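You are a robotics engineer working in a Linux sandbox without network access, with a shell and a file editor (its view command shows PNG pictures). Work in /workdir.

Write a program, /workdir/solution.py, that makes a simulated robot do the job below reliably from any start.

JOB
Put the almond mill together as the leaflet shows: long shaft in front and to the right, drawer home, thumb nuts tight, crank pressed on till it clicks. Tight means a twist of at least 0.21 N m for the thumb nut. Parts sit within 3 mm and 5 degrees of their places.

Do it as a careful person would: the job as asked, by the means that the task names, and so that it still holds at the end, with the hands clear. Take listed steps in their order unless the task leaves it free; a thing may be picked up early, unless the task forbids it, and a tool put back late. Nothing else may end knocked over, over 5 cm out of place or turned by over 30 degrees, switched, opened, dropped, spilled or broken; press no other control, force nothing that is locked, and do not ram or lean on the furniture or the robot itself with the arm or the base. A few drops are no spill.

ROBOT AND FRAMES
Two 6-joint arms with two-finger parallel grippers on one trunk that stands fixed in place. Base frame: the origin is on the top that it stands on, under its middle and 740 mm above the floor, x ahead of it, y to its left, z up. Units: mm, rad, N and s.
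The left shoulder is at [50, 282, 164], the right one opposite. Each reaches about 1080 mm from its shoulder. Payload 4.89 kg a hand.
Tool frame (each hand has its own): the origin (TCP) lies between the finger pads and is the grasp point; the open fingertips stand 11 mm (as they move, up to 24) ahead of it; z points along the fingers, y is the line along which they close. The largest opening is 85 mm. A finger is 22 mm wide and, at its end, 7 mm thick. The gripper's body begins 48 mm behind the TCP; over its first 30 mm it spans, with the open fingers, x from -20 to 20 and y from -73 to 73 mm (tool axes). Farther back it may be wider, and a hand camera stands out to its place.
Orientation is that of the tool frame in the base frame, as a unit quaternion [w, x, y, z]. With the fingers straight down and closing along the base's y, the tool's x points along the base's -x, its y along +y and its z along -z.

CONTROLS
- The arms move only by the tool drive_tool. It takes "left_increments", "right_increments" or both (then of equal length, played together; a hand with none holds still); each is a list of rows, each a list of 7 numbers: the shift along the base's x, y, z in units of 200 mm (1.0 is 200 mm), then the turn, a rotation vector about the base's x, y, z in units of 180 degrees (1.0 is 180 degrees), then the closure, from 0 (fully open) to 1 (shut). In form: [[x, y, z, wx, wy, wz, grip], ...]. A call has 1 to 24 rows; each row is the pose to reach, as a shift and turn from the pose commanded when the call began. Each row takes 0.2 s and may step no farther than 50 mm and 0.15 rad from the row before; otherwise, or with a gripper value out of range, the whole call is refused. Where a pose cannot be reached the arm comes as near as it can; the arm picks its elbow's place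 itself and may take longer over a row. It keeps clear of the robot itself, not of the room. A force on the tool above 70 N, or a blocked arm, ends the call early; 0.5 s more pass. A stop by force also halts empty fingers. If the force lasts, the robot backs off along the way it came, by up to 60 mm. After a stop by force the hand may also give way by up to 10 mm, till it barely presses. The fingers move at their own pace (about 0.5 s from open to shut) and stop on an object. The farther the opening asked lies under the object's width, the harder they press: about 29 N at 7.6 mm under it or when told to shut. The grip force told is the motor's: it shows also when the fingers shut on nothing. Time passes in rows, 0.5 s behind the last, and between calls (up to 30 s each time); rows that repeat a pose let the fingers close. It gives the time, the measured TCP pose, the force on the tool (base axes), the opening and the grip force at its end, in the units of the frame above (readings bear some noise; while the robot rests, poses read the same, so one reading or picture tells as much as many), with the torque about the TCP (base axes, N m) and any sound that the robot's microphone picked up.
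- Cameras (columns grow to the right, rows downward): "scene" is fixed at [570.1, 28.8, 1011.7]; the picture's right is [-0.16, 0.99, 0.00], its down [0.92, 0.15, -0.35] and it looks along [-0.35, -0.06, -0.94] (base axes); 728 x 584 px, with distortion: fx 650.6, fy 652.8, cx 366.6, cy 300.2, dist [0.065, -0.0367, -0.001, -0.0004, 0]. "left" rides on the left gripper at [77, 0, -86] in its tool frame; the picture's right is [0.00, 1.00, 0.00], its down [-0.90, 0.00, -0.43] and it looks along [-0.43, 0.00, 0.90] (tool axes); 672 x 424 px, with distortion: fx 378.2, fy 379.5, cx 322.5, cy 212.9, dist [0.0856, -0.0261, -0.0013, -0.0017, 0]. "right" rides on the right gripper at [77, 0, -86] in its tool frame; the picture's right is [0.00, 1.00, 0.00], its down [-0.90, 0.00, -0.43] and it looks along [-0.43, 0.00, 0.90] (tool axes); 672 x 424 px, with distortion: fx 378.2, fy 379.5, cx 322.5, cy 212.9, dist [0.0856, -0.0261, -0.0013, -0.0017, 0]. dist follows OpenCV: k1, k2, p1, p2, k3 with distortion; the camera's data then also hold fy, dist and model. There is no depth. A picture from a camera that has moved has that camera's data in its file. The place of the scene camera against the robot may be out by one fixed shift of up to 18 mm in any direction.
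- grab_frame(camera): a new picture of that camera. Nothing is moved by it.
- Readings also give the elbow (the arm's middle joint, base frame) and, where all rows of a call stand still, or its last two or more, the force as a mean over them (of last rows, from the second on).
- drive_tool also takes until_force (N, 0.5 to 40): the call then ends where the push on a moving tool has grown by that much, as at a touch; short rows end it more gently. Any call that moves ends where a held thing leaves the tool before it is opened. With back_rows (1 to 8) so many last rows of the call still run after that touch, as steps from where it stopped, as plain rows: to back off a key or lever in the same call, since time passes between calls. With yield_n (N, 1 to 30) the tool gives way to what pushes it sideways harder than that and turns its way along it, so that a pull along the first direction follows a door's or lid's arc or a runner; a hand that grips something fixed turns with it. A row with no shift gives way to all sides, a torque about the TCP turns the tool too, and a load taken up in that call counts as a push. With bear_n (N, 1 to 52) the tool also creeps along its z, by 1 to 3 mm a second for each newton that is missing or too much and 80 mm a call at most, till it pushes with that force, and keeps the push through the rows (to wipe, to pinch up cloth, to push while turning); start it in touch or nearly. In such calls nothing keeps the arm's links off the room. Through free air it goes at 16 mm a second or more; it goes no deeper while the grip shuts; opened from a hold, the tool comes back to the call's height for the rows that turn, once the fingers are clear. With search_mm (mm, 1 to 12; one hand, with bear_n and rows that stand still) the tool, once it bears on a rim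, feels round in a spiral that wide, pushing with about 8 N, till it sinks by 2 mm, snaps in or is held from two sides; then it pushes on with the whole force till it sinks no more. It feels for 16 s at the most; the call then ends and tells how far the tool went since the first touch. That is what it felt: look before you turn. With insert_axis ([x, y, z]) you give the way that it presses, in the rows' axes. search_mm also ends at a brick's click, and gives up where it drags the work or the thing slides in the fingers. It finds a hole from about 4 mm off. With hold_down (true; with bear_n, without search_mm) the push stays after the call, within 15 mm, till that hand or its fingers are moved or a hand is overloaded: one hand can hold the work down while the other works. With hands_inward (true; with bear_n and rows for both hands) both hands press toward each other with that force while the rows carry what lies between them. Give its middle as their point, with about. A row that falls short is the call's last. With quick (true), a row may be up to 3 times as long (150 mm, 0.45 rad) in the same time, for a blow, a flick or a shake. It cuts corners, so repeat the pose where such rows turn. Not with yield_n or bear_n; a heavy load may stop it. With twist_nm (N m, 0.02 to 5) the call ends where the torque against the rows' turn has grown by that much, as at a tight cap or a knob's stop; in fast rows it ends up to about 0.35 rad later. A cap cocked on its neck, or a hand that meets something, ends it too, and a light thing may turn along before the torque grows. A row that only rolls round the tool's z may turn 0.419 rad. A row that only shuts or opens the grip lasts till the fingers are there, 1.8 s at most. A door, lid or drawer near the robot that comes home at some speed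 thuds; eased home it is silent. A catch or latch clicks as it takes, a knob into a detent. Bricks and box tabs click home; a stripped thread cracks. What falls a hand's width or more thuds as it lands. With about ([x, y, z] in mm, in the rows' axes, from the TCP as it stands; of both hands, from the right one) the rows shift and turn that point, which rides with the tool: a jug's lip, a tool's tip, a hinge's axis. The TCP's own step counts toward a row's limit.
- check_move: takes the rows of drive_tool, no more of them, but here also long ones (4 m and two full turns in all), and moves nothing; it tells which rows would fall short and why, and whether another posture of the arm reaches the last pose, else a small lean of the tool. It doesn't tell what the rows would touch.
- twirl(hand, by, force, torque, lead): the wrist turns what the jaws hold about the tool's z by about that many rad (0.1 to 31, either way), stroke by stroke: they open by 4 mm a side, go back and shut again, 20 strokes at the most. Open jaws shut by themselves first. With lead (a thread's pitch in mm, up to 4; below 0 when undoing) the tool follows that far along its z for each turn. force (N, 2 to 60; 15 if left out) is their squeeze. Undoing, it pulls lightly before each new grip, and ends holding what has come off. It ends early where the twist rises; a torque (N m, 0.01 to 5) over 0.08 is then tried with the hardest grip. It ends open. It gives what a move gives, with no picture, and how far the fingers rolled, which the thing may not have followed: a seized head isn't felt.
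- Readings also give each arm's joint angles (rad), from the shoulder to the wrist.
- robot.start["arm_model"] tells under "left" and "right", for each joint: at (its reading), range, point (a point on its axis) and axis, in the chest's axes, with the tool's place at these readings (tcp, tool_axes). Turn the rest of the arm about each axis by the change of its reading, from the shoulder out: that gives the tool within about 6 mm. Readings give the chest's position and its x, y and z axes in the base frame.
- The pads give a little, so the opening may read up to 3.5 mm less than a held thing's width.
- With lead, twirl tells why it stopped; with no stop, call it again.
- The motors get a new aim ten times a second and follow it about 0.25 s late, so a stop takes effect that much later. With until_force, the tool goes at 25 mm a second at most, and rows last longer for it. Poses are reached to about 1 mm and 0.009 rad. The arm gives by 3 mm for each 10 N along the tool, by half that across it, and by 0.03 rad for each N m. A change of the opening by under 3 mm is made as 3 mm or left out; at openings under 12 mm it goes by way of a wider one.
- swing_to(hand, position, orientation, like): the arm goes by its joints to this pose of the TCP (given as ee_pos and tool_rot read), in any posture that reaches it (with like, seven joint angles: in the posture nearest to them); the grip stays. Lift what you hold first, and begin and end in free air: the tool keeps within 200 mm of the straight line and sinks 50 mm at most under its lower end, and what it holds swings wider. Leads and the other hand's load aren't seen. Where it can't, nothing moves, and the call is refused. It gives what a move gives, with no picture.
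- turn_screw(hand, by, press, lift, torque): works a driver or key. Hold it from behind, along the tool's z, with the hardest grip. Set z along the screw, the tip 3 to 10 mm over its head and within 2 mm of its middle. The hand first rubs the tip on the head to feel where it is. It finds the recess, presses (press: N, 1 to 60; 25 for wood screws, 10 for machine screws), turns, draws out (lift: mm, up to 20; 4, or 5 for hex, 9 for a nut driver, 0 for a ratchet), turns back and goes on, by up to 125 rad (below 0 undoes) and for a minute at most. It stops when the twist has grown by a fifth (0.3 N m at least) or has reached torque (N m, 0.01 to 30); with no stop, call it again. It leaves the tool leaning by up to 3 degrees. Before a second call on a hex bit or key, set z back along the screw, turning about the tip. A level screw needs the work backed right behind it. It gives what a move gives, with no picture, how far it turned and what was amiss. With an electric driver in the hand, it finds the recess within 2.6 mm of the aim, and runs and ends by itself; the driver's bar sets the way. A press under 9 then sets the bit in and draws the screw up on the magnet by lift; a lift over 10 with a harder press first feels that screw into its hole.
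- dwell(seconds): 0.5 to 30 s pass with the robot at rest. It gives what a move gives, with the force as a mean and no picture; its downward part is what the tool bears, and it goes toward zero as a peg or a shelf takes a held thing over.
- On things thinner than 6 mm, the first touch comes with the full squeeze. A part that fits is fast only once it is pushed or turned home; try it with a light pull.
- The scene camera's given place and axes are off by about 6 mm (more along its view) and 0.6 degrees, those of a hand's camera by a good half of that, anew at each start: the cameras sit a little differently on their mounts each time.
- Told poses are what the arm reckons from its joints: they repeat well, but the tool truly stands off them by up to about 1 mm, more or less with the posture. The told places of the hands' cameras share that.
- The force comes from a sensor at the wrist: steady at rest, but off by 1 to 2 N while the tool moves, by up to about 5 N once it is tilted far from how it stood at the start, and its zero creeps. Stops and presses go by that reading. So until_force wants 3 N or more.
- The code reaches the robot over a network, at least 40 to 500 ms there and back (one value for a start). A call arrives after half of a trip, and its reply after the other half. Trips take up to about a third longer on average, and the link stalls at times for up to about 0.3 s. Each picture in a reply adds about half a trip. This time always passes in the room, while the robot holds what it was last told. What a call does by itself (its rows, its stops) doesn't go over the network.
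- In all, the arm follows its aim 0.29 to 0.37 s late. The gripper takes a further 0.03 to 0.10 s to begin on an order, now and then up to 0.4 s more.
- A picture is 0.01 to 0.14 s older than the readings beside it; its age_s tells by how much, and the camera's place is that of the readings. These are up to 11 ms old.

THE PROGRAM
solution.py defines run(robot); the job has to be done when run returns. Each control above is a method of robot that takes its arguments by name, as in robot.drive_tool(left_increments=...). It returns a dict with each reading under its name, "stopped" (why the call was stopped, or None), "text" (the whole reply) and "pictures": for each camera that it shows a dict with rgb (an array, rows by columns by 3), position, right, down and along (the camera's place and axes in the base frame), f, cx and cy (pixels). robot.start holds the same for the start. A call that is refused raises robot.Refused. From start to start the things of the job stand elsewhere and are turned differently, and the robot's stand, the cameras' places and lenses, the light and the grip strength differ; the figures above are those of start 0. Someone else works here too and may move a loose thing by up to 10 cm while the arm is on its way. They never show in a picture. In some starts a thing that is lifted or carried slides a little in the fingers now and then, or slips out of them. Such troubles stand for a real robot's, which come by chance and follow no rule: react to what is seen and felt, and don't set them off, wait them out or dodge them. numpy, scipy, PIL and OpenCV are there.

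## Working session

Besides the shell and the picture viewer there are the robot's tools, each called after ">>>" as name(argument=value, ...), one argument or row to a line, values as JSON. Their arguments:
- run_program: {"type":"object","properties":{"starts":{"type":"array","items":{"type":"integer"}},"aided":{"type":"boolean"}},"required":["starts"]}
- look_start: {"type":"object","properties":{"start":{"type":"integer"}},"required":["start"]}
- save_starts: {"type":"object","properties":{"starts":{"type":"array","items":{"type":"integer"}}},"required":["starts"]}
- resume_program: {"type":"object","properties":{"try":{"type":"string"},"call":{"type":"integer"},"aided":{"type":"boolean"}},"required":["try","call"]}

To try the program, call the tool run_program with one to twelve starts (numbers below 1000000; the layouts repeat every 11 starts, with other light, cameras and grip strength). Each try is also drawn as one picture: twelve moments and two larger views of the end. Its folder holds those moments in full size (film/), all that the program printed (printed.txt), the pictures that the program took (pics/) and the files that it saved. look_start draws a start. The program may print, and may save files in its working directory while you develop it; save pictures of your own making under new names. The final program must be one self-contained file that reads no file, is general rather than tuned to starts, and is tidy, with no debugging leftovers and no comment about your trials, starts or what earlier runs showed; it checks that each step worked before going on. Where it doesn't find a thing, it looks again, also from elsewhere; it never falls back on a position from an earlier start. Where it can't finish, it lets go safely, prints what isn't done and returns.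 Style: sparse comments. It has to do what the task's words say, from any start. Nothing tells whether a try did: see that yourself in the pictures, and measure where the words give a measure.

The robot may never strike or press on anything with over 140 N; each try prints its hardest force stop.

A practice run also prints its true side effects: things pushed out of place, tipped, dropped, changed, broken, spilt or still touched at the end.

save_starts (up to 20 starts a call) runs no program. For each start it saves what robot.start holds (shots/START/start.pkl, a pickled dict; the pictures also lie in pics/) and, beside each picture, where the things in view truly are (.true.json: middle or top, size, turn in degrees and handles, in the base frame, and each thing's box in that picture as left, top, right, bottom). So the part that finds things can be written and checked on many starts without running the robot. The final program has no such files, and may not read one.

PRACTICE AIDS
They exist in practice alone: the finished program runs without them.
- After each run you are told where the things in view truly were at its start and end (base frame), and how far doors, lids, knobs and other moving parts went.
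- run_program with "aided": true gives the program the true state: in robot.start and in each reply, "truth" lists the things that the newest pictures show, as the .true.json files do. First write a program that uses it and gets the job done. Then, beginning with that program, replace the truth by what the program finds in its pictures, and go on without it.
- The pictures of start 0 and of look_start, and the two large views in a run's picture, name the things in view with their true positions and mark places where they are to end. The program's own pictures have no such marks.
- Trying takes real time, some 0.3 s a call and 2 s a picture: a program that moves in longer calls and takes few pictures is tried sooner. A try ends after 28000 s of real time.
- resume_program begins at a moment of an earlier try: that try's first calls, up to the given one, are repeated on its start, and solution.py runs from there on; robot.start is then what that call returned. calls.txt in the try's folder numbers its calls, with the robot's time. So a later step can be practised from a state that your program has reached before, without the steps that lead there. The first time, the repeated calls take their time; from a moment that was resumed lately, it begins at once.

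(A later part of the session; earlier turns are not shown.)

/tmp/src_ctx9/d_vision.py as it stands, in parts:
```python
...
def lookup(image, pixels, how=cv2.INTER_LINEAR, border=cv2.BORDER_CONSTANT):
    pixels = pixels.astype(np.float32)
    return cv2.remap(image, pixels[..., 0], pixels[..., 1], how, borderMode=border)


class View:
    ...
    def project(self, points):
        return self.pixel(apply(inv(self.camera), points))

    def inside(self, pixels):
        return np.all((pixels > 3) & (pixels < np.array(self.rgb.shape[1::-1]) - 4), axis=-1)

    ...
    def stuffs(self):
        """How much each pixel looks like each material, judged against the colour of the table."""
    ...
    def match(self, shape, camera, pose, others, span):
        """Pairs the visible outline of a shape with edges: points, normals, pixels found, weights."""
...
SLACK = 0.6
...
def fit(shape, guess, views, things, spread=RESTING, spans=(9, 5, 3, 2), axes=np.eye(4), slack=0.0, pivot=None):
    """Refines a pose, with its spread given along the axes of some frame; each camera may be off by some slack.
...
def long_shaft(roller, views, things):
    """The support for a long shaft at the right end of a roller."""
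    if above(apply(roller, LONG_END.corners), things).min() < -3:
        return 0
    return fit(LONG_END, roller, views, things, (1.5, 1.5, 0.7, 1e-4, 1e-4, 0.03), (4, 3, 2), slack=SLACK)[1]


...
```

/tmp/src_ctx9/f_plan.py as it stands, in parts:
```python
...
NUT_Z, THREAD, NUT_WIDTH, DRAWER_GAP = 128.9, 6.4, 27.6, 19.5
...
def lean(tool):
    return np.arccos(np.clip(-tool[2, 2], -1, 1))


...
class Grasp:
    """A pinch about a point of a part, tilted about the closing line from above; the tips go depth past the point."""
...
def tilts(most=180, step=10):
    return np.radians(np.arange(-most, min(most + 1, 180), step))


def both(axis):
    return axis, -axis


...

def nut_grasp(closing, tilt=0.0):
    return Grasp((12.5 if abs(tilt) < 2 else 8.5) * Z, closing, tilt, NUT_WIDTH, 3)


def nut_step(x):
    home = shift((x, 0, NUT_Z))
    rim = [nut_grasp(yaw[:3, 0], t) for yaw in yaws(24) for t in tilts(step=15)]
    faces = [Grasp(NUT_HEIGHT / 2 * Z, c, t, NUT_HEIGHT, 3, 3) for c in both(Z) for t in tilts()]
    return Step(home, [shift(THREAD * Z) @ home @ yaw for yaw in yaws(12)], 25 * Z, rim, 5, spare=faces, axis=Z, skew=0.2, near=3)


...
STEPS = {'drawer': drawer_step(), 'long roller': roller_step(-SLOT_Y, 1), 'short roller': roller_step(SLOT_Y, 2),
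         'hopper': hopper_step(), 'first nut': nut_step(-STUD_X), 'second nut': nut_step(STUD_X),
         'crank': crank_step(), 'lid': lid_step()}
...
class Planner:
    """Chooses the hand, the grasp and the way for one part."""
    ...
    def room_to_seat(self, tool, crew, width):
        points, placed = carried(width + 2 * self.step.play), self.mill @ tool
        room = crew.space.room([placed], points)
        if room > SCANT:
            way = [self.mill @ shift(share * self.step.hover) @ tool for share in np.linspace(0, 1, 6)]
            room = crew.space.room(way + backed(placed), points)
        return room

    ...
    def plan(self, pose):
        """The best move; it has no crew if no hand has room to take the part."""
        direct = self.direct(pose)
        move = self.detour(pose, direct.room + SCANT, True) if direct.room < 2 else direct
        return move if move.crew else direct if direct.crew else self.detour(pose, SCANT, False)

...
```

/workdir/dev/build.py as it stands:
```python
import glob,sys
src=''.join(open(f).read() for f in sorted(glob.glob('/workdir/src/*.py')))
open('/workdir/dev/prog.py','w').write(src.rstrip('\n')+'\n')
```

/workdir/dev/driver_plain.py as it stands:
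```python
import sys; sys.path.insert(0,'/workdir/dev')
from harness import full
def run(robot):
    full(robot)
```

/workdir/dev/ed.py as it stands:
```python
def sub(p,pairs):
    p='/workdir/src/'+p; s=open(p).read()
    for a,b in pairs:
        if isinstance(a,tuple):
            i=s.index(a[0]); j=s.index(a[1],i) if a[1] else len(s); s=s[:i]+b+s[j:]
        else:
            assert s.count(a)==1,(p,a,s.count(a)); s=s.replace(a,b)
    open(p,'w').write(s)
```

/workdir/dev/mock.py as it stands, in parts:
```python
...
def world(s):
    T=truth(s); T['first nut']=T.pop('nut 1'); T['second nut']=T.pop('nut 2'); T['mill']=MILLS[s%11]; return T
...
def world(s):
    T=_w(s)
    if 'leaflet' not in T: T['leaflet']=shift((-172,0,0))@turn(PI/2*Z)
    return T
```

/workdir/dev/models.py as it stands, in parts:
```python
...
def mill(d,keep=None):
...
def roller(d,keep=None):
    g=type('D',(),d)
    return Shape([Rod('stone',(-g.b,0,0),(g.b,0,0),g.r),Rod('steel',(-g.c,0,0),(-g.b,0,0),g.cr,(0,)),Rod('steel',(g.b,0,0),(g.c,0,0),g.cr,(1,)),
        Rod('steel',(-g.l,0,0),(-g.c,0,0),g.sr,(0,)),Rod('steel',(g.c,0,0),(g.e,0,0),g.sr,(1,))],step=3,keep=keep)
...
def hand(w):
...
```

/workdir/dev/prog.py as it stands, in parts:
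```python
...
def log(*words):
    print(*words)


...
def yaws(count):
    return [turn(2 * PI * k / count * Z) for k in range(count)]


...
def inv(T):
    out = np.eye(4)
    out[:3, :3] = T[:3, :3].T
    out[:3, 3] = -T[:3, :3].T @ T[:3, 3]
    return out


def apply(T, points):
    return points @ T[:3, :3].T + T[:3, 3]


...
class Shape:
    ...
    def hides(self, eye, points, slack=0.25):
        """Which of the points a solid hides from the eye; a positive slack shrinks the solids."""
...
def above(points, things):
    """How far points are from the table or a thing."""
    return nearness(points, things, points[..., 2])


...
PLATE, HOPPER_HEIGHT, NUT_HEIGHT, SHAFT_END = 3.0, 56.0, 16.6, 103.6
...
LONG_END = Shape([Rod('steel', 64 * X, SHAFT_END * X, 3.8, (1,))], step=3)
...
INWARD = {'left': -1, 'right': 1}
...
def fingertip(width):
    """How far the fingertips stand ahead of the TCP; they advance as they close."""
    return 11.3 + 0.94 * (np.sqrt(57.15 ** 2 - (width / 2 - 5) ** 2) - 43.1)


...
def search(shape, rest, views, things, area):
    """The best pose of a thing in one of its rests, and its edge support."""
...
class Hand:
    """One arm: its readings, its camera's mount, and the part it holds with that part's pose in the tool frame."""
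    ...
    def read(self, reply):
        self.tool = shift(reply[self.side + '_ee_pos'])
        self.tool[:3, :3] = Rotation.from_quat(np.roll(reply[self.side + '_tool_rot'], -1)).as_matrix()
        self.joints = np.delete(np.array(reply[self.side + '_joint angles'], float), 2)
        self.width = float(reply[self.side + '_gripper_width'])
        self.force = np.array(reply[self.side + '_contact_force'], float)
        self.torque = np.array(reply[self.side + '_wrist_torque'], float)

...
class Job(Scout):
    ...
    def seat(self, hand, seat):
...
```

```bash
cd /workdir && python3 - <<'EOF'
import sys; sys.path.insert(0,'dev')
from ed import sub
sub('d_vision.py',[
('''    """The support for a long shaft at the right end of a roller."""
    if above(apply(roller, LONG_END.corners), things).min() < -3:
        return 0
    return fit(LONG_END, roller, views, things, (1.5, 1.5, 0.7, 1e-4, 1e-4, 0.03), (4, 3, 2), slack=SLACK)[1]
''','''    """The support for a long shaft at the right end of a roller, by its colour and its edges."""
    if above(apply(roller, LONG_END.corners), things).min() < -3:
        return 0
    spine, steel = apply(roller, np.outer(np.linspace(68, SHAFT_END - 4, 12), X)), []
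    for view in views:
        pixels = view.project(spine)
        seen = view.inside(pixels)
        for shape, pose in view.blockers + things:
            seen &= ~shape.hides(apply(inv(pose), view.camera[:3, 3]), apply(inv(pose), spine), -1)
        steel.extend(lookup(cv2.blur(view.stuffs()['steel'], (5, 5)), pixels[None])[0, seen])
    edges = fit(LONG_END, roller, views, things, (1.5, 1.5, 0.7, 1e-4, 1e-4, 0.03), (4, 3, 2), slack=SLACK)[1]
    return np.sqrt(edges * sum(steel) / (len(steel) + 2))
''')])
EOF
python3 dev/build.py; (OMP_NUM_THREADS=1 timeout 560 python3 dev/ends_eval.py 055 053 046 044 > /tmp/e1.txt 2>&1 &)
python3 - <<'EOF'
import glob,re,collections
import numpy as np
drops=collections.Counter(); picks=collections.Counter(); slides=collections.defaultdict(list)
for d in sorted(sum((glob.glob(f'runs/{p}_*') for p in ('033','044','046','053','055')),[])):
    try: L=open(d+'/log.txt').read().splitlines()
    except OSError: continue
    name=None; first=False; ev=[]
    for l in L:
        m=re.match(r'\s*\d+ plan (.*?) (left|right)',l)
        if m: name=m[1].split()[-1]; picks[name]+=1; first=True
        if ' held [' in l:
            v=np.array(l.split('[')[1].split(']')[0].split(),float); r=np.array(l.split('[')[2].split(']')[0].split(),float)
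            if np.hypot(v[0],v[2])>2 or abs(r[1])>4: slides[name].append((round(v[0],1),round(v[2],1),round(r[1]))); ev.append(f'slide {name} {np.hypot(v[0],v[2]):.0f}')
        if 'slipped out' in l: drops[name]+=1; ev.append('DROP '+name)
    if ev: print(d[5:],ev)
print(picks,drops)
for k,v in slides.items(): print(k,[(float(a),float(b),c) for a,b,c in v])
EOF
```

```text
033_start36 ['DROP hopper', 'DROP lid']
033_start38 ['DROP hopper', 'DROP nut', 'DROP nut', 'DROP crank']
033_start41 ['DROP lid']
044_start45 ['DROP drawer', 'slide hopper 6']
044_start46 ['DROP nut', 'slide crank 2', 'DROP lid']
044_start48 ['slide roller 6', 'slide hopper 2']
044_start49 ['DROP nut']
044_start51 ['slide nut 2']
044_start53 ['slide hopper 2']
044_start54 ['DROP hopper', 'slide hopper 5', 'DROP nut']
046_start56 ['slide hopper 3', 'slide hopper 5', 'DROP crank']
046_start57 ['slide hopper 2']
046_start58 ['DROP nut']
046_start63 ['slide roller 3', 'DROP hopper']
046_start64 ['slide roller 5', 'slide hopper 5']
053_start67 ['slide crank 2']
053_start68 ['slide crank 1', 'slide lid 1']
053_start70 ['slide hopper 3', 'DROP nut', 'slide nut 2']
053_start74 ['DROP hopper', 'DROP crank']
053_start75 ['DROP crank']
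053_start76 ['DROP drawer', 'slide hopper 2']
055_start78 ['slide lid 1']
055_start80 ['slide crank 3']
055_start81 ['DROP nut', 'slide lid 5']
055_start82 ['slide roller 4', 'DROP hopper', 'DROP nut', 'DROP nut']
055_start83 ['DROP drawer', 'slide hopper 7', 'slide lid 5']
055_start86 ['DROP crank', 'slide lid 9']
055_start87 ['slide drawer 3', 'slide roller 6', 'DROP nut', 'slide nut 9', 'slide nut 4']
055_start88 ['slide roller 4']
Counter({'nut': 122, 'roller': 108, 'crank': 93, 'lid': 65, 'drawer': 63, 'hopper': 63}) Counter({'nut': 11, 'hopper': 6, 'crank': 5, 'lid': 3, 'drawer': 3})
hopper [(1.5, 5.3, -1), (2.2, 0.3, 0), (2.1, -0.3, 0), (2.2, 4.1, 0), (-1.8, 2.8, 0), (0.4, 5.2, 0), (-2.1, -0.3, 0), (-2.5, 4.7, 1), (-2.5, -0.6, 0), (2.1, 0.3, 0), (-1.3, 6.7, 0)]
crank [(-1.1, 1.8, -1), (-1.6, 0.0, 5), (-1.2, -0.2, 4), (2.1, -1.8, 7)]
roller [(1.2, 5.7, 1), (0.2, 3.2, 0), (-0.0, 4.8, 0), (1.6, 4.1, 1), (1.2, 5.5, 1), (-1.8, 3.6, -1)]
nut [(-1.4, 1.6, 2), (1.6, 1.3, 0), (-3.9, 7.6, -1), (-0.7, 3.8, 1)]
lid [(-0.4, 0.8, 5), (0.1, 0.9, -8), (3.8, 2.9, -1), (-2.7, 4.0, 1), (4.3, 8.1, 0)]
drawer [(-0.1, 3.2, -2)]
```

```bash
cd /workdir && cat /tmp/e1.txt | cut -c1-50 | awk '{print $1,$2,$4,$5,$6,$7}' | column -c 200; cat > /tmp/nutplan.py <<'EOF'
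import sys; sys.path.insert(0,'/workdir/dev')
from mock import *
import time
hands=[Hand(s) for s in INWARD]
for s in range(11):
    W=world(s); mill=W['mill']; out=[]
    for name,step in STEPS.items():
        if 'nut' in name:
            t=time.time(); P=Planner(name,W,hands,[]); m=P.plan(W[name]); g=m.grasp
            tip=apply(g.tool,fingertip(g.width)*Z)[2]
            out.append(f"{m.crew.hand.side[0]} r{m.room:.1f} t{np.degrees(lean(g.tool)):.0f} tip{tip:.1f} "+(f"seatroom {P.room_to_seat(m.seat@g.tool,m.crew,g.width):.1f}" if m.seat is not None else 'detour')+f' {time.time()-t:.0f}s')
        W[name]=mill@step.home
    print(s,' | '.join(out),flush=True)
EOF
OMP_NUM_THREADS=1 timeout 250 python3 /tmp/nutplan.py
python3 - <<'EOF'
import sys; sys.path.insert(0,'dev')
from ed import sub
sub('f_plan.py',[
('''def nut_grasp(closing, tilt=0.0):
    return Grasp((12.5 if abs(tilt) < 2 else 8.5) * Z, closing, tilt, NUT_WIDTH, 3)
''','''def nut_grasp(closing, tilt=0.0, depth=3):
    return Grasp((12.5 if abs(tilt) < 2 else 8.5) * Z, closing, tilt, NUT_WIDTH, depth, (7 - depth) / 2)
'''),
("[nut_grasp(yaw[:3, 0], t) for yaw in yaws(24) for t in tilts(step=15)]","[nut_grasp(yaw[:3, 0], t, depth) for yaw in yaws(24) for t in tilts(step=15) for depth in (7, 3)]"),
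("NUT_HEIGHT, 3, 3) for c in both(Z)","NUT_HEIGHT, 3, 5) for c in both(Z)"),
])
EOF
python3 dev/build.py; echo; OMP_NUM_THREADS=1 timeout 300 python3 /tmp/nutplan.py
```

```text
0 l r5.0 t0 tip9.5 seatroom 6.5 0s | l r5.0 t0 tip9.5 seatroom 6.5 0s
1 r r5.0 t15 tip9.6 seatroom 10.0 0s | r r5.0 t0 tip9.5 seatroom 7.3 0s
2 r r5.0 t30 tip9.9 seatroom 14.4 1s | r r5.0 t0 tip9.5 seatroom 6.5 0s
3 r r5.0 t15 tip9.6 seatroom 10.6 1s | l r5.0 t0 tip9.5 seatroom 6.5 0s
4 r r5.0 t0 tip9.5 seatroom 14.2 0s | r r5.0 t0 tip9.5 seatroom 6.5 0s
5 r r5.0 t0 tip9.5 seatroom 14.2 0s | r r5.0 t15 tip9.6 seatroom 10.6 1s
6 r r5.0 t15 tip9.6 seatroom 11.8 0s | r r5.0 t0 tip9.5 seatroom 6.5 0s
7 r r5.0 t15 tip9.6 seatroom 10.6 0s | r r5.0 t0 tip9.5 seatroom 6.5 0s
8 r r5.0 t15 tip9.6 seatroom 10.0 0s | r r5.0 t0 tip9.5 seatroom 6.5 0s
9 r r5.0 t15 tip9.6 seatroom 10.0 0s | r r5.0 t15 tip9.6 seatroom 10.0 1s
10 r r5.0 t15 tip9.6 seatroom 10.6 0s | r r5.0 t0 tip9.5 seatroom 6.5 0s

0 l r5.0 t0 tip5.5 seatroom 13.0 0s | l r5.0 t0 tip5.5 seatroom 13.0 0s
1 r r5.0 t15 tip5.7 seatroom 10.6 1s | r r5.0 t0 tip5.5 seatroom 7.4 0s
2 r r5.0 t30 tip6.4 seatroom 10.9 1s | r r5.0 t0 tip5.5 seatroom 13.0 0s
3 r r5.0 t15 tip5.7 seatroom 7.4 1s | l r5.0 t0 tip5.5 seatroom 13.0 0s
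4 r r5.0 t0 tip5.5 seatroom 13.0 0s | r r5.0 t0 tip5.5 seatroom 13.0 0s
5 r r5.0 t0 tip5.5 seatroom 13.0 0s | r r5.0 t15 tip5.7 seatroom 10.6 1s
6 r r5.0 t15 tip5.7 seatroom 10.4 0s | r r5.0 t0 tip5.5 seatroom 13.0 0s
7 r r5.0 t15 tip5.7 seatroom 10.6 0s | r r5.0 t0 tip5.5 seatroom 13.0 0s
8 r r5.0 t15 tip5.7 seatroom 7.4 0s | r r5.0 t0 tip5.5 seatroom 13.0 0s
9 r r5.0 t15 tip5.7 seatroom 7.4 1s | r r5.0 t15 tip5.7 seatroom 7.4 1s
10 r r5.0 t15 tip5.7 seatroom 10.6 0s | r r5.0 t0 tip5.5 seatroom 13.0 0sbash: column: command not found
```

```bash
cd /workdir && cut -d's' -f1,2 /tmp/e1.txt | sed 's/edge//' | paste - - - ; grep -n "ends long" runs/0[3-5]*/log.txt | awk -F'[: ]+' '$3>60 || $4>60' | cut -c1-110
```

```text
044_start45 1  [0.63 0.07 0.   0.  ] 	044_start45 2  [0.66 0.15 0.   0.  ] 	044_start46 1  [0.76 0.   0.   0.  ] 
044_start47 1  [0.71 0.   0.02 0.  ] 	044_start48 1  [0.82 0.   0.   0.  ] 	044_start49 1  [0.59 0.   0.   0.  ] 
044_start50 1  [0.84 0.   0.   0.  ] 	044_start51 1  [0.8  0.18 0.01 0.  ] 	044_start52 1  [0.61 0.   0.   0.  ] 
044_start53 1  [0.74 0.   0.01 0.  ] 	044_start54 1  [0.59 0.07 0.   0.  ] 	044_start54 2  [0.76 0.14 0.   0.  ] 
044_start55 1  [0.73 0.   0.1  0.  ] 	046_start56 1  [0.5 0.  0.  0. ] 	046_start56 6  [0.74 0.17 0.01 0.  ] 
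046_start57 1  [0.82 0.   0.   0.  ] 	046_start58 1  [0.64 0.   0.01 0.  ] 	046_start59 1  [0.71 0.01 0.   0.01] 
046_start60 1  [0.84 0.01 0.   0.  ] 	046_start61 1  [0.83 0.   0.   0.  ] 	046_start62 1  [0.73 0.24 0.   0.  ] 
046_start63 1  [0.61 0.   0.01 0.  ] 	046_start64 1  [0.81 0.   0.   0.  ] 	046_start65 1  [0.6  0.15 0.   0.  ] 
046_start65 2  [0.79 0.16 0.   0.  ] 	046_start66 1  [0.72 0.   0.23 0.  ] 	053_start67 1  [0.81 0.   0.   0.  ] 
053_start68 1  [0.76 0.   0.   0.  ] 	053_start69 1  [0.61 0.   0.   0.  ] 	053_start70 1  [0.81 0.   0.   0.  ] 
053_start71 1  [0.71 0.   0.   0.  ] 	053_start72 1  [0.74 0.   0.   0.  ] 	053_start73 1  [0.78 0.23 0.01 0.  ] 
053_start74 1  [0.81 0.   0.   0.  ] 	053_start75 1  [0.65 0.   0.01 0.  ] 	053_start76 1  [0.59 0.   0.   0.  ] 
053_start76 3  [0.78 0.11 0.   0.  ] 	053_start77 1  [0.77 0.   0.08 0.  ] 	055_start78 1  [0.82 0.   0.   0.  ] 
055_start79 1  [0.74 0.   0.   0.  ] 	055_start80 1  [0.56 0.   0.05 0.  ] 	055_start80 3  [0.73 0.12 0.16 0.01] 
055_start81 1  [0.61 0.   0.01 0.  ] 	055_start82 1  [0.81 0.   0.   0.  ] 	055_start83 1  [0.8 0.  0.  0. ] 
055_start84 1  [0.61 0.11 0.01 0.  ] 	055_start84 6  [0.68 0.17 0.01 0.01] 	055_start85 1  [0.6 0.  0.  0. ] 
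055_start86 1  [0.67 0.   0.   0.  ] 	055_start87 1  [0.66 0.   0.   0.  ] 	055_start88 1  [0.79 0.   0.14 0.  ] 
runs/044_start45/log.txt:13:  27 ends long roller [0.18 0.37 0.   0.  ]
runs/044_start45/log.txt:14:  29 ends long roller [0.25 0.49 0.   0.  ]
runs/044_start46/log.txt:13:  27 ends long roller [0.   0.66 0.02 0.  ]
runs/044_start47/log.txt:13:  29 ends long roller [0.6  0.03 0.17 0.01]
runs/044_start48/log.txt:13:  27 ends long roller [0.   0.81 0.   0.  ]
runs/044_start49/log.txt:13:  26 ends long roller [0.01 0.   0.03 0.43]
runs/044_start50/log.txt:13:  27 ends long roller [0.03 0.83 0.02 0.  ]
runs/044_start51/log.txt:13:  27 ends long roller [0.22 0.77 0.02 0.  ]
runs/044_start52/log.txt:13:  26 ends long roller [0.01 0.51 0.02 0.  ]
runs/044_start53/log.txt:13:  27 ends long roller [0.01 0.58 0.04 0.  ]
runs/044_start54/log.txt:13:  26 ends long roller [0.25 0.43 0.02 0.  ]
runs/044_start54/log.txt:14:  28 ends long roller [0.33 0.64 0.02 0.  ]
runs/044_start55/log.txt:13:  29 ends long roller [0.2  0.   0.7  0.01]
runs/046_start56/log.txt:13:  27 ends long roller [0.46 0.35 0.   0.  ]
runs/046_start56/log.txt:14:  29 ends long roller [0.38 0.45 0.   0.  ]
runs/046_start56/log.txt:15:  31 ends long roller [0.32 0.55 0.01 0.  ]
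runs/046_start56/log.txt:16:  34 ends long roller [0.33 0.53 0.01 0.  ]
runs/046_start56/log.txt:17:  36 ends long roller [0.31 0.53 0.01 0.  ]
runs/046_start56/log.txt:18:  38 ends long roller [0.28 0.61 0.04 0.  ]
runs/046_start57/log.txt:13:  27 ends long roller [0.03 0.85 0.03 0.  ]
runs/046_start58/log.txt:13:  27 ends long roller [0.49 0.07 0.07 0.  ]
runs/046_start59/log.txt:13:  27 ends long roller [0.04 0.6  0.07 0.01]
runs/046_start60/log.txt:13:  27 ends long roller [0.03 0.85 0.02 0.  ]
runs/046_start61/log.txt:13:  27 ends long roller [0.01 0.79 0.07 0.01]
runs/046_start62/log.txt:13:  27 ends long roller [0.36 0.74 0.01 0.02]
runs/046_start63/log.txt:13:  27 ends long roller [0.04 0.42 0.06 0.02]
runs/046_start64/log.txt:13:  27 ends long roller [0.04 0.77 0.06 0.  ]
runs/046_start65/log.txt:13:  27 ends long roller [0.4  0.43 0.02 0.  ]
runs/046_start65/log.txt:14:  29 ends long roller [0.31 0.66 0.01 0.  ]
runs/046_start66/log.txt:13:  29 ends long roller [0.32 0.   0.64 0.11]
runs/047_start23/log.txt:13:  26 ends long roller [0.34 0.77 0.01 0.  ]
runs/047_start25/log.txt:13:  29 ends long roller [0.26 0.04 0.5  0.17]
runs/047_start28/log.txt:13:  27 ends long roller [0.01 0.66 0.02 0.  ]
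runs/047_start30/log.txt:13:  27 ends long roller [0.01 0.85 0.04 0.  ]
runs/047_start32/log.txt:13:  27 ends long roller [0.29 0.62 0.05 0.01]
runs/047_start32/log.txt:38:  88 ends long roller [0.19 0.78]
runs/047_start33/log.txt:13:  29 ends long roller [0.12 0.   0.68 0.  ]
runs/053_start67/log.txt:13:  27 ends long roller [0.4  0.77 0.   0.  ]
runs/053_start68/log.txt:13:  27 ends long roller [0.01 0.72 0.01 0.  ]
runs/053_start69/log.txt:13:  27 ends long roller [0.47 0.04 0.24 0.04]
runs/053_start70/log.txt:13:  27 ends long roller [0.   0.72 0.   0.  ]
runs/053_start71/log.txt:13:  27 ends long roller [0.   0.   0.   0.81]
runs/053_start72/log.txt:13:  27 ends long roller [0.   0.6  0.03 0.  ]
runs/053_start73/log.txt:13:  27 ends long roller [0.23 0.72 0.03 0.02]
runs/053_start74/log.txt:13:  27 ends long roller [0.01 0.74 0.03 0.  ]
runs/053_start75/log.txt:13:  27 ends long roller [0.01 0.54 0.03 0.  ]
runs/053_start76/log.txt:13:  27 ends long roller [0.41 0.66 0.03 0.  ]
runs/053_start76/log.txt:14:  29 ends long roller [0.32 0.49 0.02 0.  ]
runs/053_start76/log.txt:15:  31 ends long roller [0.24 0.66 0.02 0.  ]
runs/053_start77/log.txt:13:  27 ends long roller [0.72 0.   0.17 0.  ]
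runs/055_start78/log.txt:13:  27 ends long roller [0.31 0.81 0.   0.  ]
runs/055_start79/log.txt:13:  27 ends long roller [0.04 0.   0.05 0.64]
runs/055_start80/log.txt:13:  28 ends long roller [0.39 0.04 0.17 0.02]
runs/055_start80/log.txt:14:  30 ends long roller [0.45 0.26 0.17 0.02]
runs/055_start80/log.txt:15:  33 ends long roller [0.57 0.24 0.24 0.03]
runs/055_start81/log.txt:13:  27 ends long roller [0.02 0.43 0.07 0.01]
runs/055_start82/log.txt:13:  27 ends long roller [0.1  0.85 0.11 0.01]
runs/055_start83/log.txt:13:  27 ends long roller [0.   0.75 0.02 0.  ]
runs/055_start84/log.txt:13:  27 ends long roller [0.36 0.46 0.06 0.03]
runs/055_start84/log.txt:14:  29 ends long roller [0.41 0.42 0.07 0.03]
runs/055_start84/log.txt:15:  31 ends long roller [0.4  0.51 0.07 0.02]
runs/055_start84/log.txt:16:  34 ends long roller [0.49 0.5  0.07 0.02]
runs/055_start84/log.txt:17:  36 ends long roller [0.55 0.5  0.05 0.01]
runs/055_start84/log.txt:18:  39 ends long roller [0.47 0.53 0.05 0.01]
runs/055_start85/log.txt:13:  27 ends long roller [0.01 0.43 0.02 0.  ]
runs/055_start86/log.txt:13:  27 ends long roller [0.03 0.   0.   0.42]
runs/055_start87/log.txt:13:  27 ends long roller [0.26 0.51 0.01 0.  ]
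runs/055_start88/log.txt:15:  27 ends long roller [0.16 0.   0.77 0.  ]
```

```bash
cd /workdir && cat > dev/pulls.py <<'EOF'
import glob,re,sys
for d in sorted(sum((glob.glob(f'/workdir/runs/{p}_*') for p in sys.argv[1:]),[])):
    L=open(d+'/log.txt').read().splitlines(); cur=[]; out=[]; n=0; z=0
    for l in L:
        if ' stroke ' in l:
            n+=1
            if cur: out.append(f'({max(cur)})'); cur=[]
        if ' pull ' in l: w=l.split('pull')[1].split(); cur.append(float(w[0])); z=w[2]
        if re.search(r'check (first|second) nut',l) and cur: out.append(f'{max(cur)} z{z} n{n} |'); cur=[]; n=0
    print(d.split('/')[-1],' '.join(out))
EOF
python3 dev/pulls.py 055; grep -n "plan drawer" -A16 runs/055_start86/log.txt | cut -c1-160 | head -40;  grep -n "does not sit right" -B8 -A12 runs/055_start78/log.txt | cut -c1-160
```

```text
055_start78 0.36 z0.02 n20 | 0.3 z0.02 n20 |
055_start79 0.25 z-0.01 n20 | 0.38 z-0.01 n20 |
055_start80 0.3 z0.0 n20 | 0.29 z0.03 n20 |
055_start81 0.34 z-0.02 n20 | 0.33 z-0.04 n20 |
055_start82 
055_start83 0.3 z-0.02 n20 | 0.34 z-0.01 n20 |
055_start84 
055_start85 0.34 z0.0 n20 | 0.32 z-0.01 n20 |
055_start86 0.39 z-0.01 n20 | 0.41 z-0.01 n20 |
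055_start87 0.32 z-0.0 n20 | 0.36 z-0.02 n20 |
055_start88 0.42 z-0.02 n20 | 0.34 z-0.02 n20 |
16:  31 plan drawer left [ 330. -310.  330.] room 5.0 lean 0 0
17-  34 glance drawer 17.6 [ 0.04 -0.64  0.78] 0.2 0.62
18-  36 PRINT Trying again: the hand did not get round the drawer.
19-  44 spot drawer [ 48.86 170.79  21.15] 3 (array([ 99.3 , 191.96,  20.7 ]), 0, 0.0) 0.76
20-  46 ends drawer [0.05 0.  ]
21-  48 ends drawer [0.58 0.  ]
22:  48 plan drawer left [ 330. -310.  330.] room 5.0 lean 10 10
23-  50 glance drawer 17.6 [ 0.42 -0.71 -0.28] 0.3 0.65
24-  54 glance drawer 4.1 [ 1.61  0.17 -0.17] 0.1 0.58
25-  57   held [-0.26 -0.11  0.1 ] [-0.28 -0.33 -0.  ] 0.58 0.67
26-  57   mill [ 0.93 -1.74  0.01] 0.76
27-  59   held [0.1  0.06 0.27] [-0.32 -0.21  0.02] 0.67 0.66
28-  59   mill [ 1.16 -1.32 -0.12] 0.76
29-  61   held [-0.39 -0.18  0.  ] [-0.15  0.03 -0.09] 0.66 0.69
30-  61   mill [ 1.11 -1.73 -0.09] 0.77
31-  63   held [-0.1  -0.19 -0.09] [ 0.17 -0.18 -0.07] 0.69 0.66
32-  63   mill [ 1.07 -1.64  0.06] 0.76
33-  67 seat drawer short 0.2 [0.38 0.08 0.16] [ 0.4  1.3 -0.2]
34-  69 choose left 3.4000000000000483
35-  73 drawer pushed [-0.06  0.25 -0.3 ] [-1.5  0.6  0.5]
36-  76   mill [ 0.94 -2.    0.19] 0.76
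37-  78   mill [-0.18 -1.37  0.36] 0.83
38-  80   mill [ 2.03 -0.97  0.18] 0.87
55- 109   mill [-2.18  1.4  -0.7 ] 0.76
56- 111   mill [-1.59 -0.03  0.45] 0.73
57- 111 check short roller [ 0.02 -0.27  0.24] [-0.  -1.   0.6] 0.77
58- 111 == state short_roller call 111 t 278.0
59- 111 plan hopper left [ 330. -310.  330.] room 5.0 lean 0 0
60- 115 glance hopper 70.5 [0.81 0.19 0.34] 0.1 0.67
61- 119 glance hopper 56.0 [ 2.06  0.54 -0.05] 0.0 0.68
62- 122   held [-0.64 -0.22  0.03] [1.78 0.1  0.57] 0.68 0.45
63: 122 PRINT Trying again: the hopper does not sit right in the fingers.
64- 132 spot hopper [292.66 161.55  28.19] 3 (array([291.  , 161.1 ,  28.86]), 0, 0.9) 0.69
65- 138 spot hopper [291.   161.1   28.86] 3 (array([290.91, 161.01,  27.9 ]), 0, -0.0) 0.75
66- 138 plan hopper left [ 330. -310.  330.] room 5.0 lean 0 0
67- 141 glance hopper 70.5 [-0.22 -1.15  0.23] 0.0 0.74
68- 145 glance hopper 56.0 [ 0.18 -0.09  0.17] 0.1 0.67
69- 149   held [ 1.12  0.23 -0.16] [-1.74  0.11 -0.86] 0.67 0.49
70- 149   mill [-1.18  2.32 -0.51] 0.73
71- 151   held [-0.18 -0.04 -0.08] [-0.   -0.05  0.08] 0.49 0.5
72- 151   mill [-0.93  2.28 -0.26] 0.75
73- 155   [155] extra {'the left tool went since the first touch': [-0.5, -0.6, -2.4]}
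74- 155 seat hopper short 0.2 [ 0.62 -0.63  0.23] [-3.8 -4.3  6.2]
75- 158   mill [-1.31  2.23 -0.57] 0.74
```

```bash
cd /workdir && python3 dev/build.py; cp dev/driver_plain.py solution.py
```

```text
(no output)
```

>>> run_program(
  starts=[89,90,91,92,93,94,95,96,97,98,99],
)

```text
start 89: the program ran to its end; ended at 964 s after 440 calls; force stops 0; side effects: none; picture: runs/056_start89/film.png
truly, at the start (base frame, mm): flour drawer middle [88.0, 171.0, 21.0], turned -90.0 degrees; short shaft roller middle [278.0, -147.0, 30.0], turned -10.0 degrees; long shaft roller middle [191.0, -152.0, 30.0], turned 4.0 degrees; mill hopper middle [290.0, 158.0, 28.0], turned -155.0 degrees; hopper lid middle [216.0, 338.0, 17.0], turned -122.0 degrees; thumb nut middle [-2.0, -77.0, 9.0], turned -88.0 degrees; thumb nut middle [47.0, -84.0, 9.0], turned -101.0 degrees; mill crank middle [62.0, -278.0, 9.0], turned -21.0 degrees; leaflet middle [499.0, 94.0, 133.0], turned -91.0 degrees; roller rest middle [237.0, -138.0, 7.0], turned -102.0 degrees
truly, at the end (base frame, mm): flour drawer middle [205.0, 10.0, 29.0], turned -90.0 degrees; short shaft roller middle [237.0, 10.0, 98.0], turned -1.0 degrees; long shaft roller middle [192.0, -12.0, 98.0], turned -180.0 degrees; mill hopper middle [216.0, 10.0, 153.0], turned 90.0 degrees; hopper lid middle [215.0, 10.0, 191.0], turned 90.0 degrees; thumb nut middle [215.0, -58.0, 137.0], turned 169.0 degrees; thumb nut middle [215.0, 78.0, 137.0], turned 172.0 degrees; mill crank middle [193.0, -109.0, 68.0], turned 2.0 degrees; leaflet middle [499.0, 94.0, 133.0], turned -91.0 degrees; roller rest middle [237.0, -138.0, 7.0], turned -102.0 degrees; gun barrel middle [280.0, -580.0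, 45.0], turned -90.0 degrees; round nozzle middle [175.0, -524.0, 22.0], turned -90.0 degrees; nozzle block middle [175.0, -560.0, 11.0], turned -90.0 degrees; star nozzle middle [175.0, -596.0, 22.0], turned -90.0 degrees
Trying again: the fingers missed the second nut.
The almond mill is together.

start 90: the program ran to its end; ended at 1126 s after 463 calls; force stops 0; side effects: none; picture: runs/056_start90/film.png
truly, at the start (base frame, mm): flour drawer middle [34.0, 133.0, 21.0], turned -97.0 degrees; short shaft roller middle [322.0, -226.0, 30.0], turned 6.0 degrees; long shaft roller middle [241.0, -257.0, 30.0], turned 21.0 degrees; mill hopper middle [288.0, 217.0, 28.0], turned -125.0 degrees; hopper lid middle [128.0, 292.0, 17.0], turned 161.0 degrees; thumb nut middle [173.0, -90.0, 9.0], turned -73.0 degrees; thumb nut middle [3.0, -131.0, 9.0], turned -32.0 degrees; mill crank middle [60.0, -288.0, 9.0], turned -28.0 degrees; leaflet middle [502.0, 28.0, 133.0], turned -85.0 degrees
truly, at the end (base frame, mm): flour drawer middle [205.0, 10.0, 29.0], turned -90.0 degrees; short shaft roller middle [237.0, 10.0, 98.0], turned -1.0 degrees; long shaft roller middle [192.0, -12.0, 98.0], turned -180.0 degrees; mill hopper middle [215.0, 10.0, 153.0], turned 90.0 degrees; hopper lid middle [215.0, 11.0, 191.0], turned -90.0 degrees; thumb nut middle [215.0, -58.0, 137.0], turned -173.0 degrees; thumb nut middle [215.0, 78.0, 137.0], turned -89.0 degrees; mill crank middle [192.0, -109.0, 68.0], turned 179.0 degrees; roller rest middle [281.0, -230.0, 7.0], turned -85.0 degrees; gun barrel middle [280.0, -580.0, 45.0], turned -90.0 degrees; round nozzle middle [175.0, -524.0, 22.0], turned -90.0 degrees; leaflet middle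 [502.0, 28.0, 133.0], turned -85.0 degrees; nozzle block middle [175.0, -560.0, 11.0], turned -90.0 degrees; star nozzle middle [175.0, -596.0, 22.0], turned -90.0 degrees
Trying again: the second nut is not where it was.
The almond mill is together.

start 91: the program ran to its end; ended at 902 s after 436 calls; force stops 0; side effects: none; picture: runs/056_start91/film.png
truly, at the start (base frame, mm): flour drawer middle [315.0, -81.0, 21.0], turned 80.0 degrees; short shaft roller middle [61.0, 232.0, 30.0], turned 171.0 degrees; long shaft roller middle [148.0, 241.0, 30.0], turned -174.0 degrees; mill hopper middle [41.0, -168.0, 28.0], turned 104.0 degrees; hopper lid middle [243.0, -233.0, 17.0], turned -13.0 degrees; thumb nut middle [187.0, -78.0, 9.0], turned 29.0 degrees; thumb nut middle [300.0, 84.0, 9.0], turned -28.0 degrees; mill crank middle [316.0, 263.0, 9.0], turned 167.0 degrees
truly, at the end (base frame, mm): flour drawer middle [145.0, 39.0, 29.0], turned 90.0 degrees; short shaft roller middle [112.0, 40.0, 98.0], turned 0.0 degrees; long shaft roller middle [158.0, 62.0, 98.0], turned 0.0 degrees; mill hopper middle [135.0, 40.0, 153.0], turned 90.0 degrees; hopper lid middle [135.0, 40.0, 191.0], turned 90.0 degrees; thumb nut middle [135.0, 108.0, 137.0], turned 95.0 degrees; thumb nut middle [135.0, -28.0, 137.0], turned 66.0 degrees; mill crank middle [156.0, 159.0, 68.0], turned -180.0 degrees; roller rest middle [103.0, 225.0, 7.0], turned 80.0 degrees; round nozzle middle [175.0, 574.0, 22.0], turned 90.0 degrees
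Trying again: the first nut is not where it was.
The almond mill is together.

start 92: the program ran to its end; ended at 990 s after 443 calls; force stops 0; side effects: none; picture: runs/056_start92/film.png
truly, at the start (base frame, mm): flour drawer middle [45.0, 130.0, 21.0], turned -60.0 degrees; short shaft roller middle [250.0, -199.0, 30.0], turned 2.0 degrees; long shaft roller middle [166.0, -224.0, 30.0], turned 17.0 degrees; mill hopper middle [226.0, 232.0, 28.0], turned -116.0 degrees; hopper lid middle [23.0, 293.0, 17.0], turned -127.0 degrees; thumb nut middle [91.0, -115.0, 9.0], turned -64.0 degrees; thumb nut middle [37.0, -125.0, 9.0], turned -57.0 degrees; mill crank middle [19.0, -271.0, 9.0], turned -30.0 degrees; leaflet middle [440.0, 22.0, 133.0], turned -96.0 degrees; roller rest middle [208.0, -200.0, 7.0], turned -89.0 degrees
truly, at the end (base frame, mm): flour drawer middle [155.0, 10.0, 29.0], turned -90.0 degrees; long shaft roller middle [142.0, -12.0, 98.0], turned 180.0 degrees; mill hopper middle [164.0, 10.0, 153.0], turned 90.0 degrees; hopper lid middle [164.0, 9.0, 191.0], turned -90.0 degrees; thumb nut middle [165.0, 78.0, 137.0], turned -95.0 degrees; thumb nut middle [165.0, -58.0, 137.0], turned -78.0 degrees; mill crank middle [141.0, -109.0, 68.0], turned 180.0 degrees; roller rest middle [208.0, -200.0, 7.0], turned -89.0 degrees; leaflet middle [440.0, 22.0, 133.0], turned -96.0 degrees; gun barrel middle [230.0, -580.0, 45.0], turned -90.0 degrees
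Trying again: the second nut slipped out of the hand.
The almond mill is together.

start 93: the program ran to its end; ended at 960 s after 474 calls; force stops 0; side effects: none; picture: runs/056_start93/film.png
truly, at the start (base frame, mm): flour drawer middle [239.0, 114.0, 21.0], turned -14.0 degrees; short shaft roller middle [309.0, -210.0, 30.0], turned 5.0 degrees; long shaft roller middle [226.0, -238.0, 30.0], turned 19.0 degrees; mill hopper middle [261.0, 325.0, 28.0], turned 65.0 degrees; hopper lid middle [17.0, 255.0, 17.0], turned -5.0 degrees; thumb nut middle [128.0, -162.0, 9.0], turned -61.0 degrees; thumb nut middle [14.0, -177.0, 9.0], turned -88.0 degrees; leaflet middle [507.0, -31.0, 133.0], turned -88.0 degrees
truly, at the end (base frame, mm): flour drawer middle [205.0, -39.0, 29.0], turned -90.0 degrees; short shaft roller middle [237.0, -40.0, 98.0], turned 0.0 degrees; long shaft roller middle [192.0, -63.0, 98.0], turned -180.0 degrees; mill hopper middle [215.0, -40.0, 153.0], turned -90.0 degrees; hopper lid middle [215.0, -40.0, 191.0], turned -90.0 degrees; thumb nut middle [215.0, -108.0, 137.0], turned -86.0 degrees; thumb nut middle [215.0, 28.0, 137.0], turned 157.0 degrees; mill crank middle [192.0, -160.0, 68.0], turned 180.0 degrees; roller rest middle [267.0, -212.0, 7.0], turned -86.0 degrees; leaflet middle [507.0, -31.0, 133.0], turned -88.0 degrees; round nozzle middle [175.0, -574.0, 22.0], turned -90.0 degrees; gun barrel middle [280.0, -630.0, 45.0], turned -90.0 degrees
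The almond mill is together.

start 94: the program ran to its end; ended at 1065 s after 474 calls; force stops 0; side effects: none; picture: runs/056_start94/film.png
truly, at the start (base frame, mm): flour drawer middle [34.0, 127.0, 21.0], turned -92.0 degrees; short shaft roller middle [271.0, -194.0, 30.0], turned -3.0 degrees; long shaft roller middle [185.0, -211.0, 30.0], turned 12.0 degrees; mill hopper middle [341.0, 305.0, 28.0], turned 138.0 degrees; hopper lid middle [84.0, 261.0, 17.0], turned 86.0 degrees; thumb nut middle [164.0, -49.0, 9.0], turned -115.0 degrees; thumb nut middle [80.0, -150.0, 9.0], turned -122.0 degrees; mill crank middle [66.0, -246.0, 9.0], turned 1.0 degrees; leaflet middle [449.0, -38.0, 133.0], turned -92.0 degrees; roller rest middle [229.0, -191.0, 7.0], turned -94.0 degrees
truly, at the end (base frame, mm): flour drawer middle [205.0, 62.0, 29.0], turned -90.0 degrees; short shaft roller middle [237.0, 61.0, 98.0], turned -1.0 degrees; long shaft roller middle [192.0, 38.0, 98.0], turned -180.0 degrees; mill hopper middle [215.0, 60.0, 153.0], turned -90.0 degrees; hopper lid middle [216.0, 60.0, 191.0], turned -90.0 degrees; thumb nut middle [215.0, -8.0, 137.0], turned -170.0 degrees; thumb nut middle [215.0, 128.0, 137.0], turned -179.0 degrees; mill crank middle [192.0, -59.0, 68.0], turned 136.0 degrees; roller rest middle [229.0, -191.0, 7.0], turned -94.0 degrees; gun barrel middle [280.0, -530.0, 45.0], turned -90.0 degrees; round nozzle middle [175.0, -474.0, 22.0], turned -90.0 degrees; leaflet middle [449.0, -38.0, 133.0], turned -92.0 degrees; nozzle block middle [175.0, -510.0, 11.0], turned -90.0 degrees; star nozzle middle [175.0, -546.0, 22.0], turned -90.0 degrees
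Trying again: the left arm has no free way.
Trying again: the left arm has no free way.
The almond mill is together.

start 95: the program ran to its end; ended at 910 s after 428 calls; force stops 0; side effects: none; picture: runs/056_start95/film.png
truly, at the start (base frame, mm): flour drawer middle [61.0, 141.0, 21.0], turned -58.0 degrees; short shaft roller middle [311.0, -146.0, 30.0], turned -10.0 degrees; long shaft roller middle [224.0, -153.0, 30.0], turned 5.0 degrees; mill hopper middle [281.0, 166.0, 28.0], turned -63.0 degrees; hopper lid middle [44.0, 260.0, 17.0], turned 97.0 degrees; thumb nut middle [52.0, -66.0, 9.0], turned 72.0 degrees; thumb nut middle [116.0, -118.0, 9.0], turned 142.0 degrees; mill crank middle [125.0, -297.0, 9.0], turned 13.0 degrees; leaflet middle [498.0, -49.0, 133.0], turned -85.0 degrees; roller rest middle [270.0, -138.0, 7.0], turned -101.0 degrees
truly, at the end (base frame, mm): flour drawer middle [205.0, 11.0, 29.0], turned -90.0 degrees; long shaft roller middle [192.0, -12.0, 98.0], turned -180.0 degrees; mill hopper middle [215.0, 10.0, 153.0], turned 90.0 degrees; hopper lid middle [215.0, 9.0, 191.0], turned 90.0 degrees; thumb nut middle [215.0, -58.0, 137.0], turned -15.0 degrees; thumb nut middle [215.0, 78.0, 137.0], turned 88.0 degrees; mill crank middle [193.0, -109.0, 68.0], turned 0.0 degrees; roller rest middle [270.0, -138.0, 7.0], turned -101.0 degrees; leaflet middle [498.0, -49.0, 133.0], turned -85.0 degrees; gun barrel middle [280.0, -580.0, 45.0], turned -90.0 degrees; round nozzle middle [175.0, -524.0, 22.0], turned -90.0 degrees; nozzle block middle [175.0, -560.0, 11.0], turned -90.0 degrees; star nozzle middle [175.0, -596.0, 22.0], turned -90.0 degrees
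The almond mill is together.

start 96: the program ran to its end; ended at 1306 s after 520 calls; force stops 0; side effects: none; picture: runs/056_start96/film.png
truly, at the start (base frame, mm): flour drawer middle [110.0, 135.0, 21.0], turned -79.0 degrees; short shaft roller middle [332.0, -192.0, 30.0], turned -2.0 degrees; long shaft roller middle [247.0, -210.0, 30.0], turned 13.0 degrees; mill hopper middle [274.0, 242.0, 28.0], turned 84.0 degrees; thumb nut middle [147.0, -224.0, 9.0], turned -22.0 degrees; thumb nut middle [103.0, -103.0, 9.0], turned 102.0 degrees; mill crank middle [140.0, -305.0, 9.0], turned -26.0 degrees; leaflet middle [515.0, 70.0, 133.0], turned -91.0 degrees; roller rest middle [290.0, -189.0, 7.0], turned -93.0 degrees
truly, at the end (base frame, mm): flour drawer middle [205.0, 11.0, 29.0], turned -90.0 degrees; long shaft roller middle [192.0, -12.0, 98.0], turned -180.0 degrees; mill hopper middle [215.0, 10.0, 153.0], turned 90.0 degrees; hopper lid middle [216.0, 10.0, 191.0], turned -90.0 degrees; thumb nut middle [215.0, -58.0, 137.0], turned -74.0 degrees; thumb nut middle [215.0, 78.0, 137.0], turned -22.0 degrees; mill crank middle [192.0, -109.0, 68.0], turned 179.0 degrees; roller rest middle [290.0, -189.0, 7.0], turned -93.0 degrees; leaflet middle [515.0, 70.0, 133.0], turned -91.0 degrees; gun barrel middle [280.0, -580.0, 45.0], turned -90.0 degrees; round nozzle middle [175.0, -524.0, 22.0], turned -90.0 degrees; nozzle block middle [175.0, -560.0, 11.0], turned -90.0 degrees; star nozzle middle [175.0, -596.0, 22.0], turned -90.0 degrees
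Trying again: the hopper slipped out of the hand.
Trying again: the first nut slipped out of the hand.
Trying again: the lid slipped out of the hand.
The almond mill is together.

start 97: the program ran to its end; ended at 1079 s after 493 calls; force stops 0; side effects: none; picture: runs/056_start97/film.png
truly, at the start (base frame, mm): flour drawer middle [48.0, 173.0, 21.0], turned -93.0 degrees; short shaft roller middle [310.0, -240.0, 30.0], turned -7.0 degrees; long shaft roller middle [224.0, -251.0, 30.0], turned 8.0 degrees; mill hopper middle [297.0, 191.0, 28.0], turned 61.0 degrees; hopper lid middle [124.0, 294.0, 17.0], turned 168.0 degrees; thumb nut middle [130.0, -172.0, 9.0], turned 19.0 degrees; thumb nut middle [186.0, -133.0, 9.0], turned -78.0 degrees; mill crank middle [84.0, -274.0, 9.0], turned -4.0 degrees; leaflet middle [499.0, 14.0, 133.0], turned -87.0 degrees; roller rest middle [269.0, -234.0, 7.0], turned -98.0 degrees
truly, at the end (base frame, mm): flour drawer middle [205.0, 10.0, 29.0], turned -90.0 degrees; long shaft roller middle [192.0, -12.0, 98.0], turned -180.0 degrees; mill hopper middle [215.0, 10.0, 153.0], turned -90.0 degrees; hopper lid middle [216.0, 10.0, 191.0], turned 90.0 degrees; thumb nut middle [215.0, -58.0, 137.0], turned -98.0 degrees; thumb nut middle [215.0, 78.0, 137.0], turned -100.0 degrees; mill crank middle [191.0, -109.0, 68.0], turned 180.0 degrees; roller rest middle [269.0, -234.0, 7.0], turned -98.0 degrees; gun barrel middle [280.0, -580.0, 45.0], turned -90.0 degrees; round nozzle middle [175.0, -524.0, 22.0], turned -90.0 degrees; leaflet middle [499.0, 14.0, 133.0], turned -87.0 degrees; nozzle block middle [175.0, -560.0, 11.0], turned -90.0 degrees; star nozzle middle [175.0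, -596.0, 22.0], turned -90.0 degrees
Trying again: the fingers missed the first nut.
The almond mill is together.

start 98: the program ran to its end; ended at 927 s after 290 calls; force stops 0; side effects: none; picture: runs/056_start98/film.png
truly, at the start (base frame, mm): flour drawer middle [63.0, 124.0, 21.0], turned -67.0 degrees; short shaft roller middle [309.0, -141.0, 30.0], turned -5.0 degrees; long shaft roller middle [223.0, -154.0, 30.0], turned 9.0 degrees; mill hopper middle [300.0, 169.0, 28.0], turned 141.0 degrees; hopper lid middle [114.0, 271.0, 17.0], turned -148.0 degrees; thumb nut middle [52.0, -61.0, 9.0], turned -99.0 degrees; thumb nut middle [118.0, -121.0, 9.0], turned -77.0 degrees; mill crank middle [74.0, -263.0, 9.0], turned -29.0 degrees; leaflet middle [527.0, 53.0, 133.0], turned -89.0 degrees; roller rest middle [267.0, -136.0, 7.0], turned -96.0 degrees
truly, at the end (base frame, mm): flour drawer middle [205.0, 10.0, 29.0], turned -90.0 degrees; short shaft roller middle [237.0, 10.0, 98.0], turned 0.0 degrees; long shaft roller middle [192.0, -13.0, 98.0], turned 0.0 degrees; mill hopper middle [214.0, 9.0, 153.0], turned -90.0 degrees; hopper lid middle [114.0, 271.0, 17.0], turned -148.0 degrees; thumb nut middle [52.0, -61.0, 9.0], turned -99.0 degrees; thumb nut middle [118.0, -121.0, 9.0], turned -77.0 degrees; mill crank middle [74.0, -263.0, 9.0], turned -29.0 degrees; roller rest middle [267.0, -136.0, 7.0], turned -96.0 degrees; gun barrel middle [280.0, -580.0, 45.0], turned -90.0 degrees; round nozzle middle [175.0, -524.0, 22.0], turned -90.0 degrees; leaflet middle [527.0, 53.0, 133.0], turned -89.0 degrees; nozzle block middle [175.0, -560.0, 11.0], turned -90.0 degrees; star nozzle middle [175.0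, -596.0, 22.0], turned -90.0 degrees
Trying again: the drawer slipped out of the hand.
Trying again: the hopper slipped out of the hand.
Stopped: the hopper was not found.
Not done: hopper, first nut, second nut, crank, lid.

start 99: the program ran to its end; ended at 1117 s after 464 calls; force stops 0; side effects: none; picture: runs/056_start99/film.png
truly, at the start (base frame, mm): flour drawer middle [267.0, -94.0, 21.0], turned 100.0 degrees; short shaft roller middle [34.0, 247.0, 30.0], turned 153.0 degrees; long shaft roller middle [119.0, 228.0, 30.0], turned 167.0 degrees; mill hopper middle [61.0, -168.0, 28.0], turned 105.0 degrees; hopper lid middle [314.0, -273.0, 17.0], turned 142.0 degrees; thumb nut middle [320.0, 62.0, 9.0], turned 126.0 degrees; thumb nut middle [285.0, 195.0, 9.0], turned 103.0 degrees; mill crank middle [259.0, 302.0, 9.0], turned -179.0 degrees
truly, at the end (base frame, mm): flour drawer middle [145.0, 39.0, 29.0], turned 90.0 degrees; long shaft roller middle [158.0, 62.0, 98.0], turned 0.0 degrees; mill hopper middle [136.0, 41.0, 153.0], turned 90.0 degrees; hopper lid middle [135.0, 40.0, 191.0], turned 90.0 degrees; thumb nut middle [135.0, 108.0, 137.0], turned -134.0 degrees; thumb nut middle [135.0, -28.0, 137.0], turned 169.0 degrees; mill crank middle [157.0, 159.0, 68.0], turned -179.0 degrees; roller rest middle [71.0, 227.0, 7.0], turned 62.0 degrees; round nozzle middle [175.0, 574.0, 22.0], turned 90.0 degrees
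Trying again: the first nut slipped out of the hand.
The almond mill is together.
```

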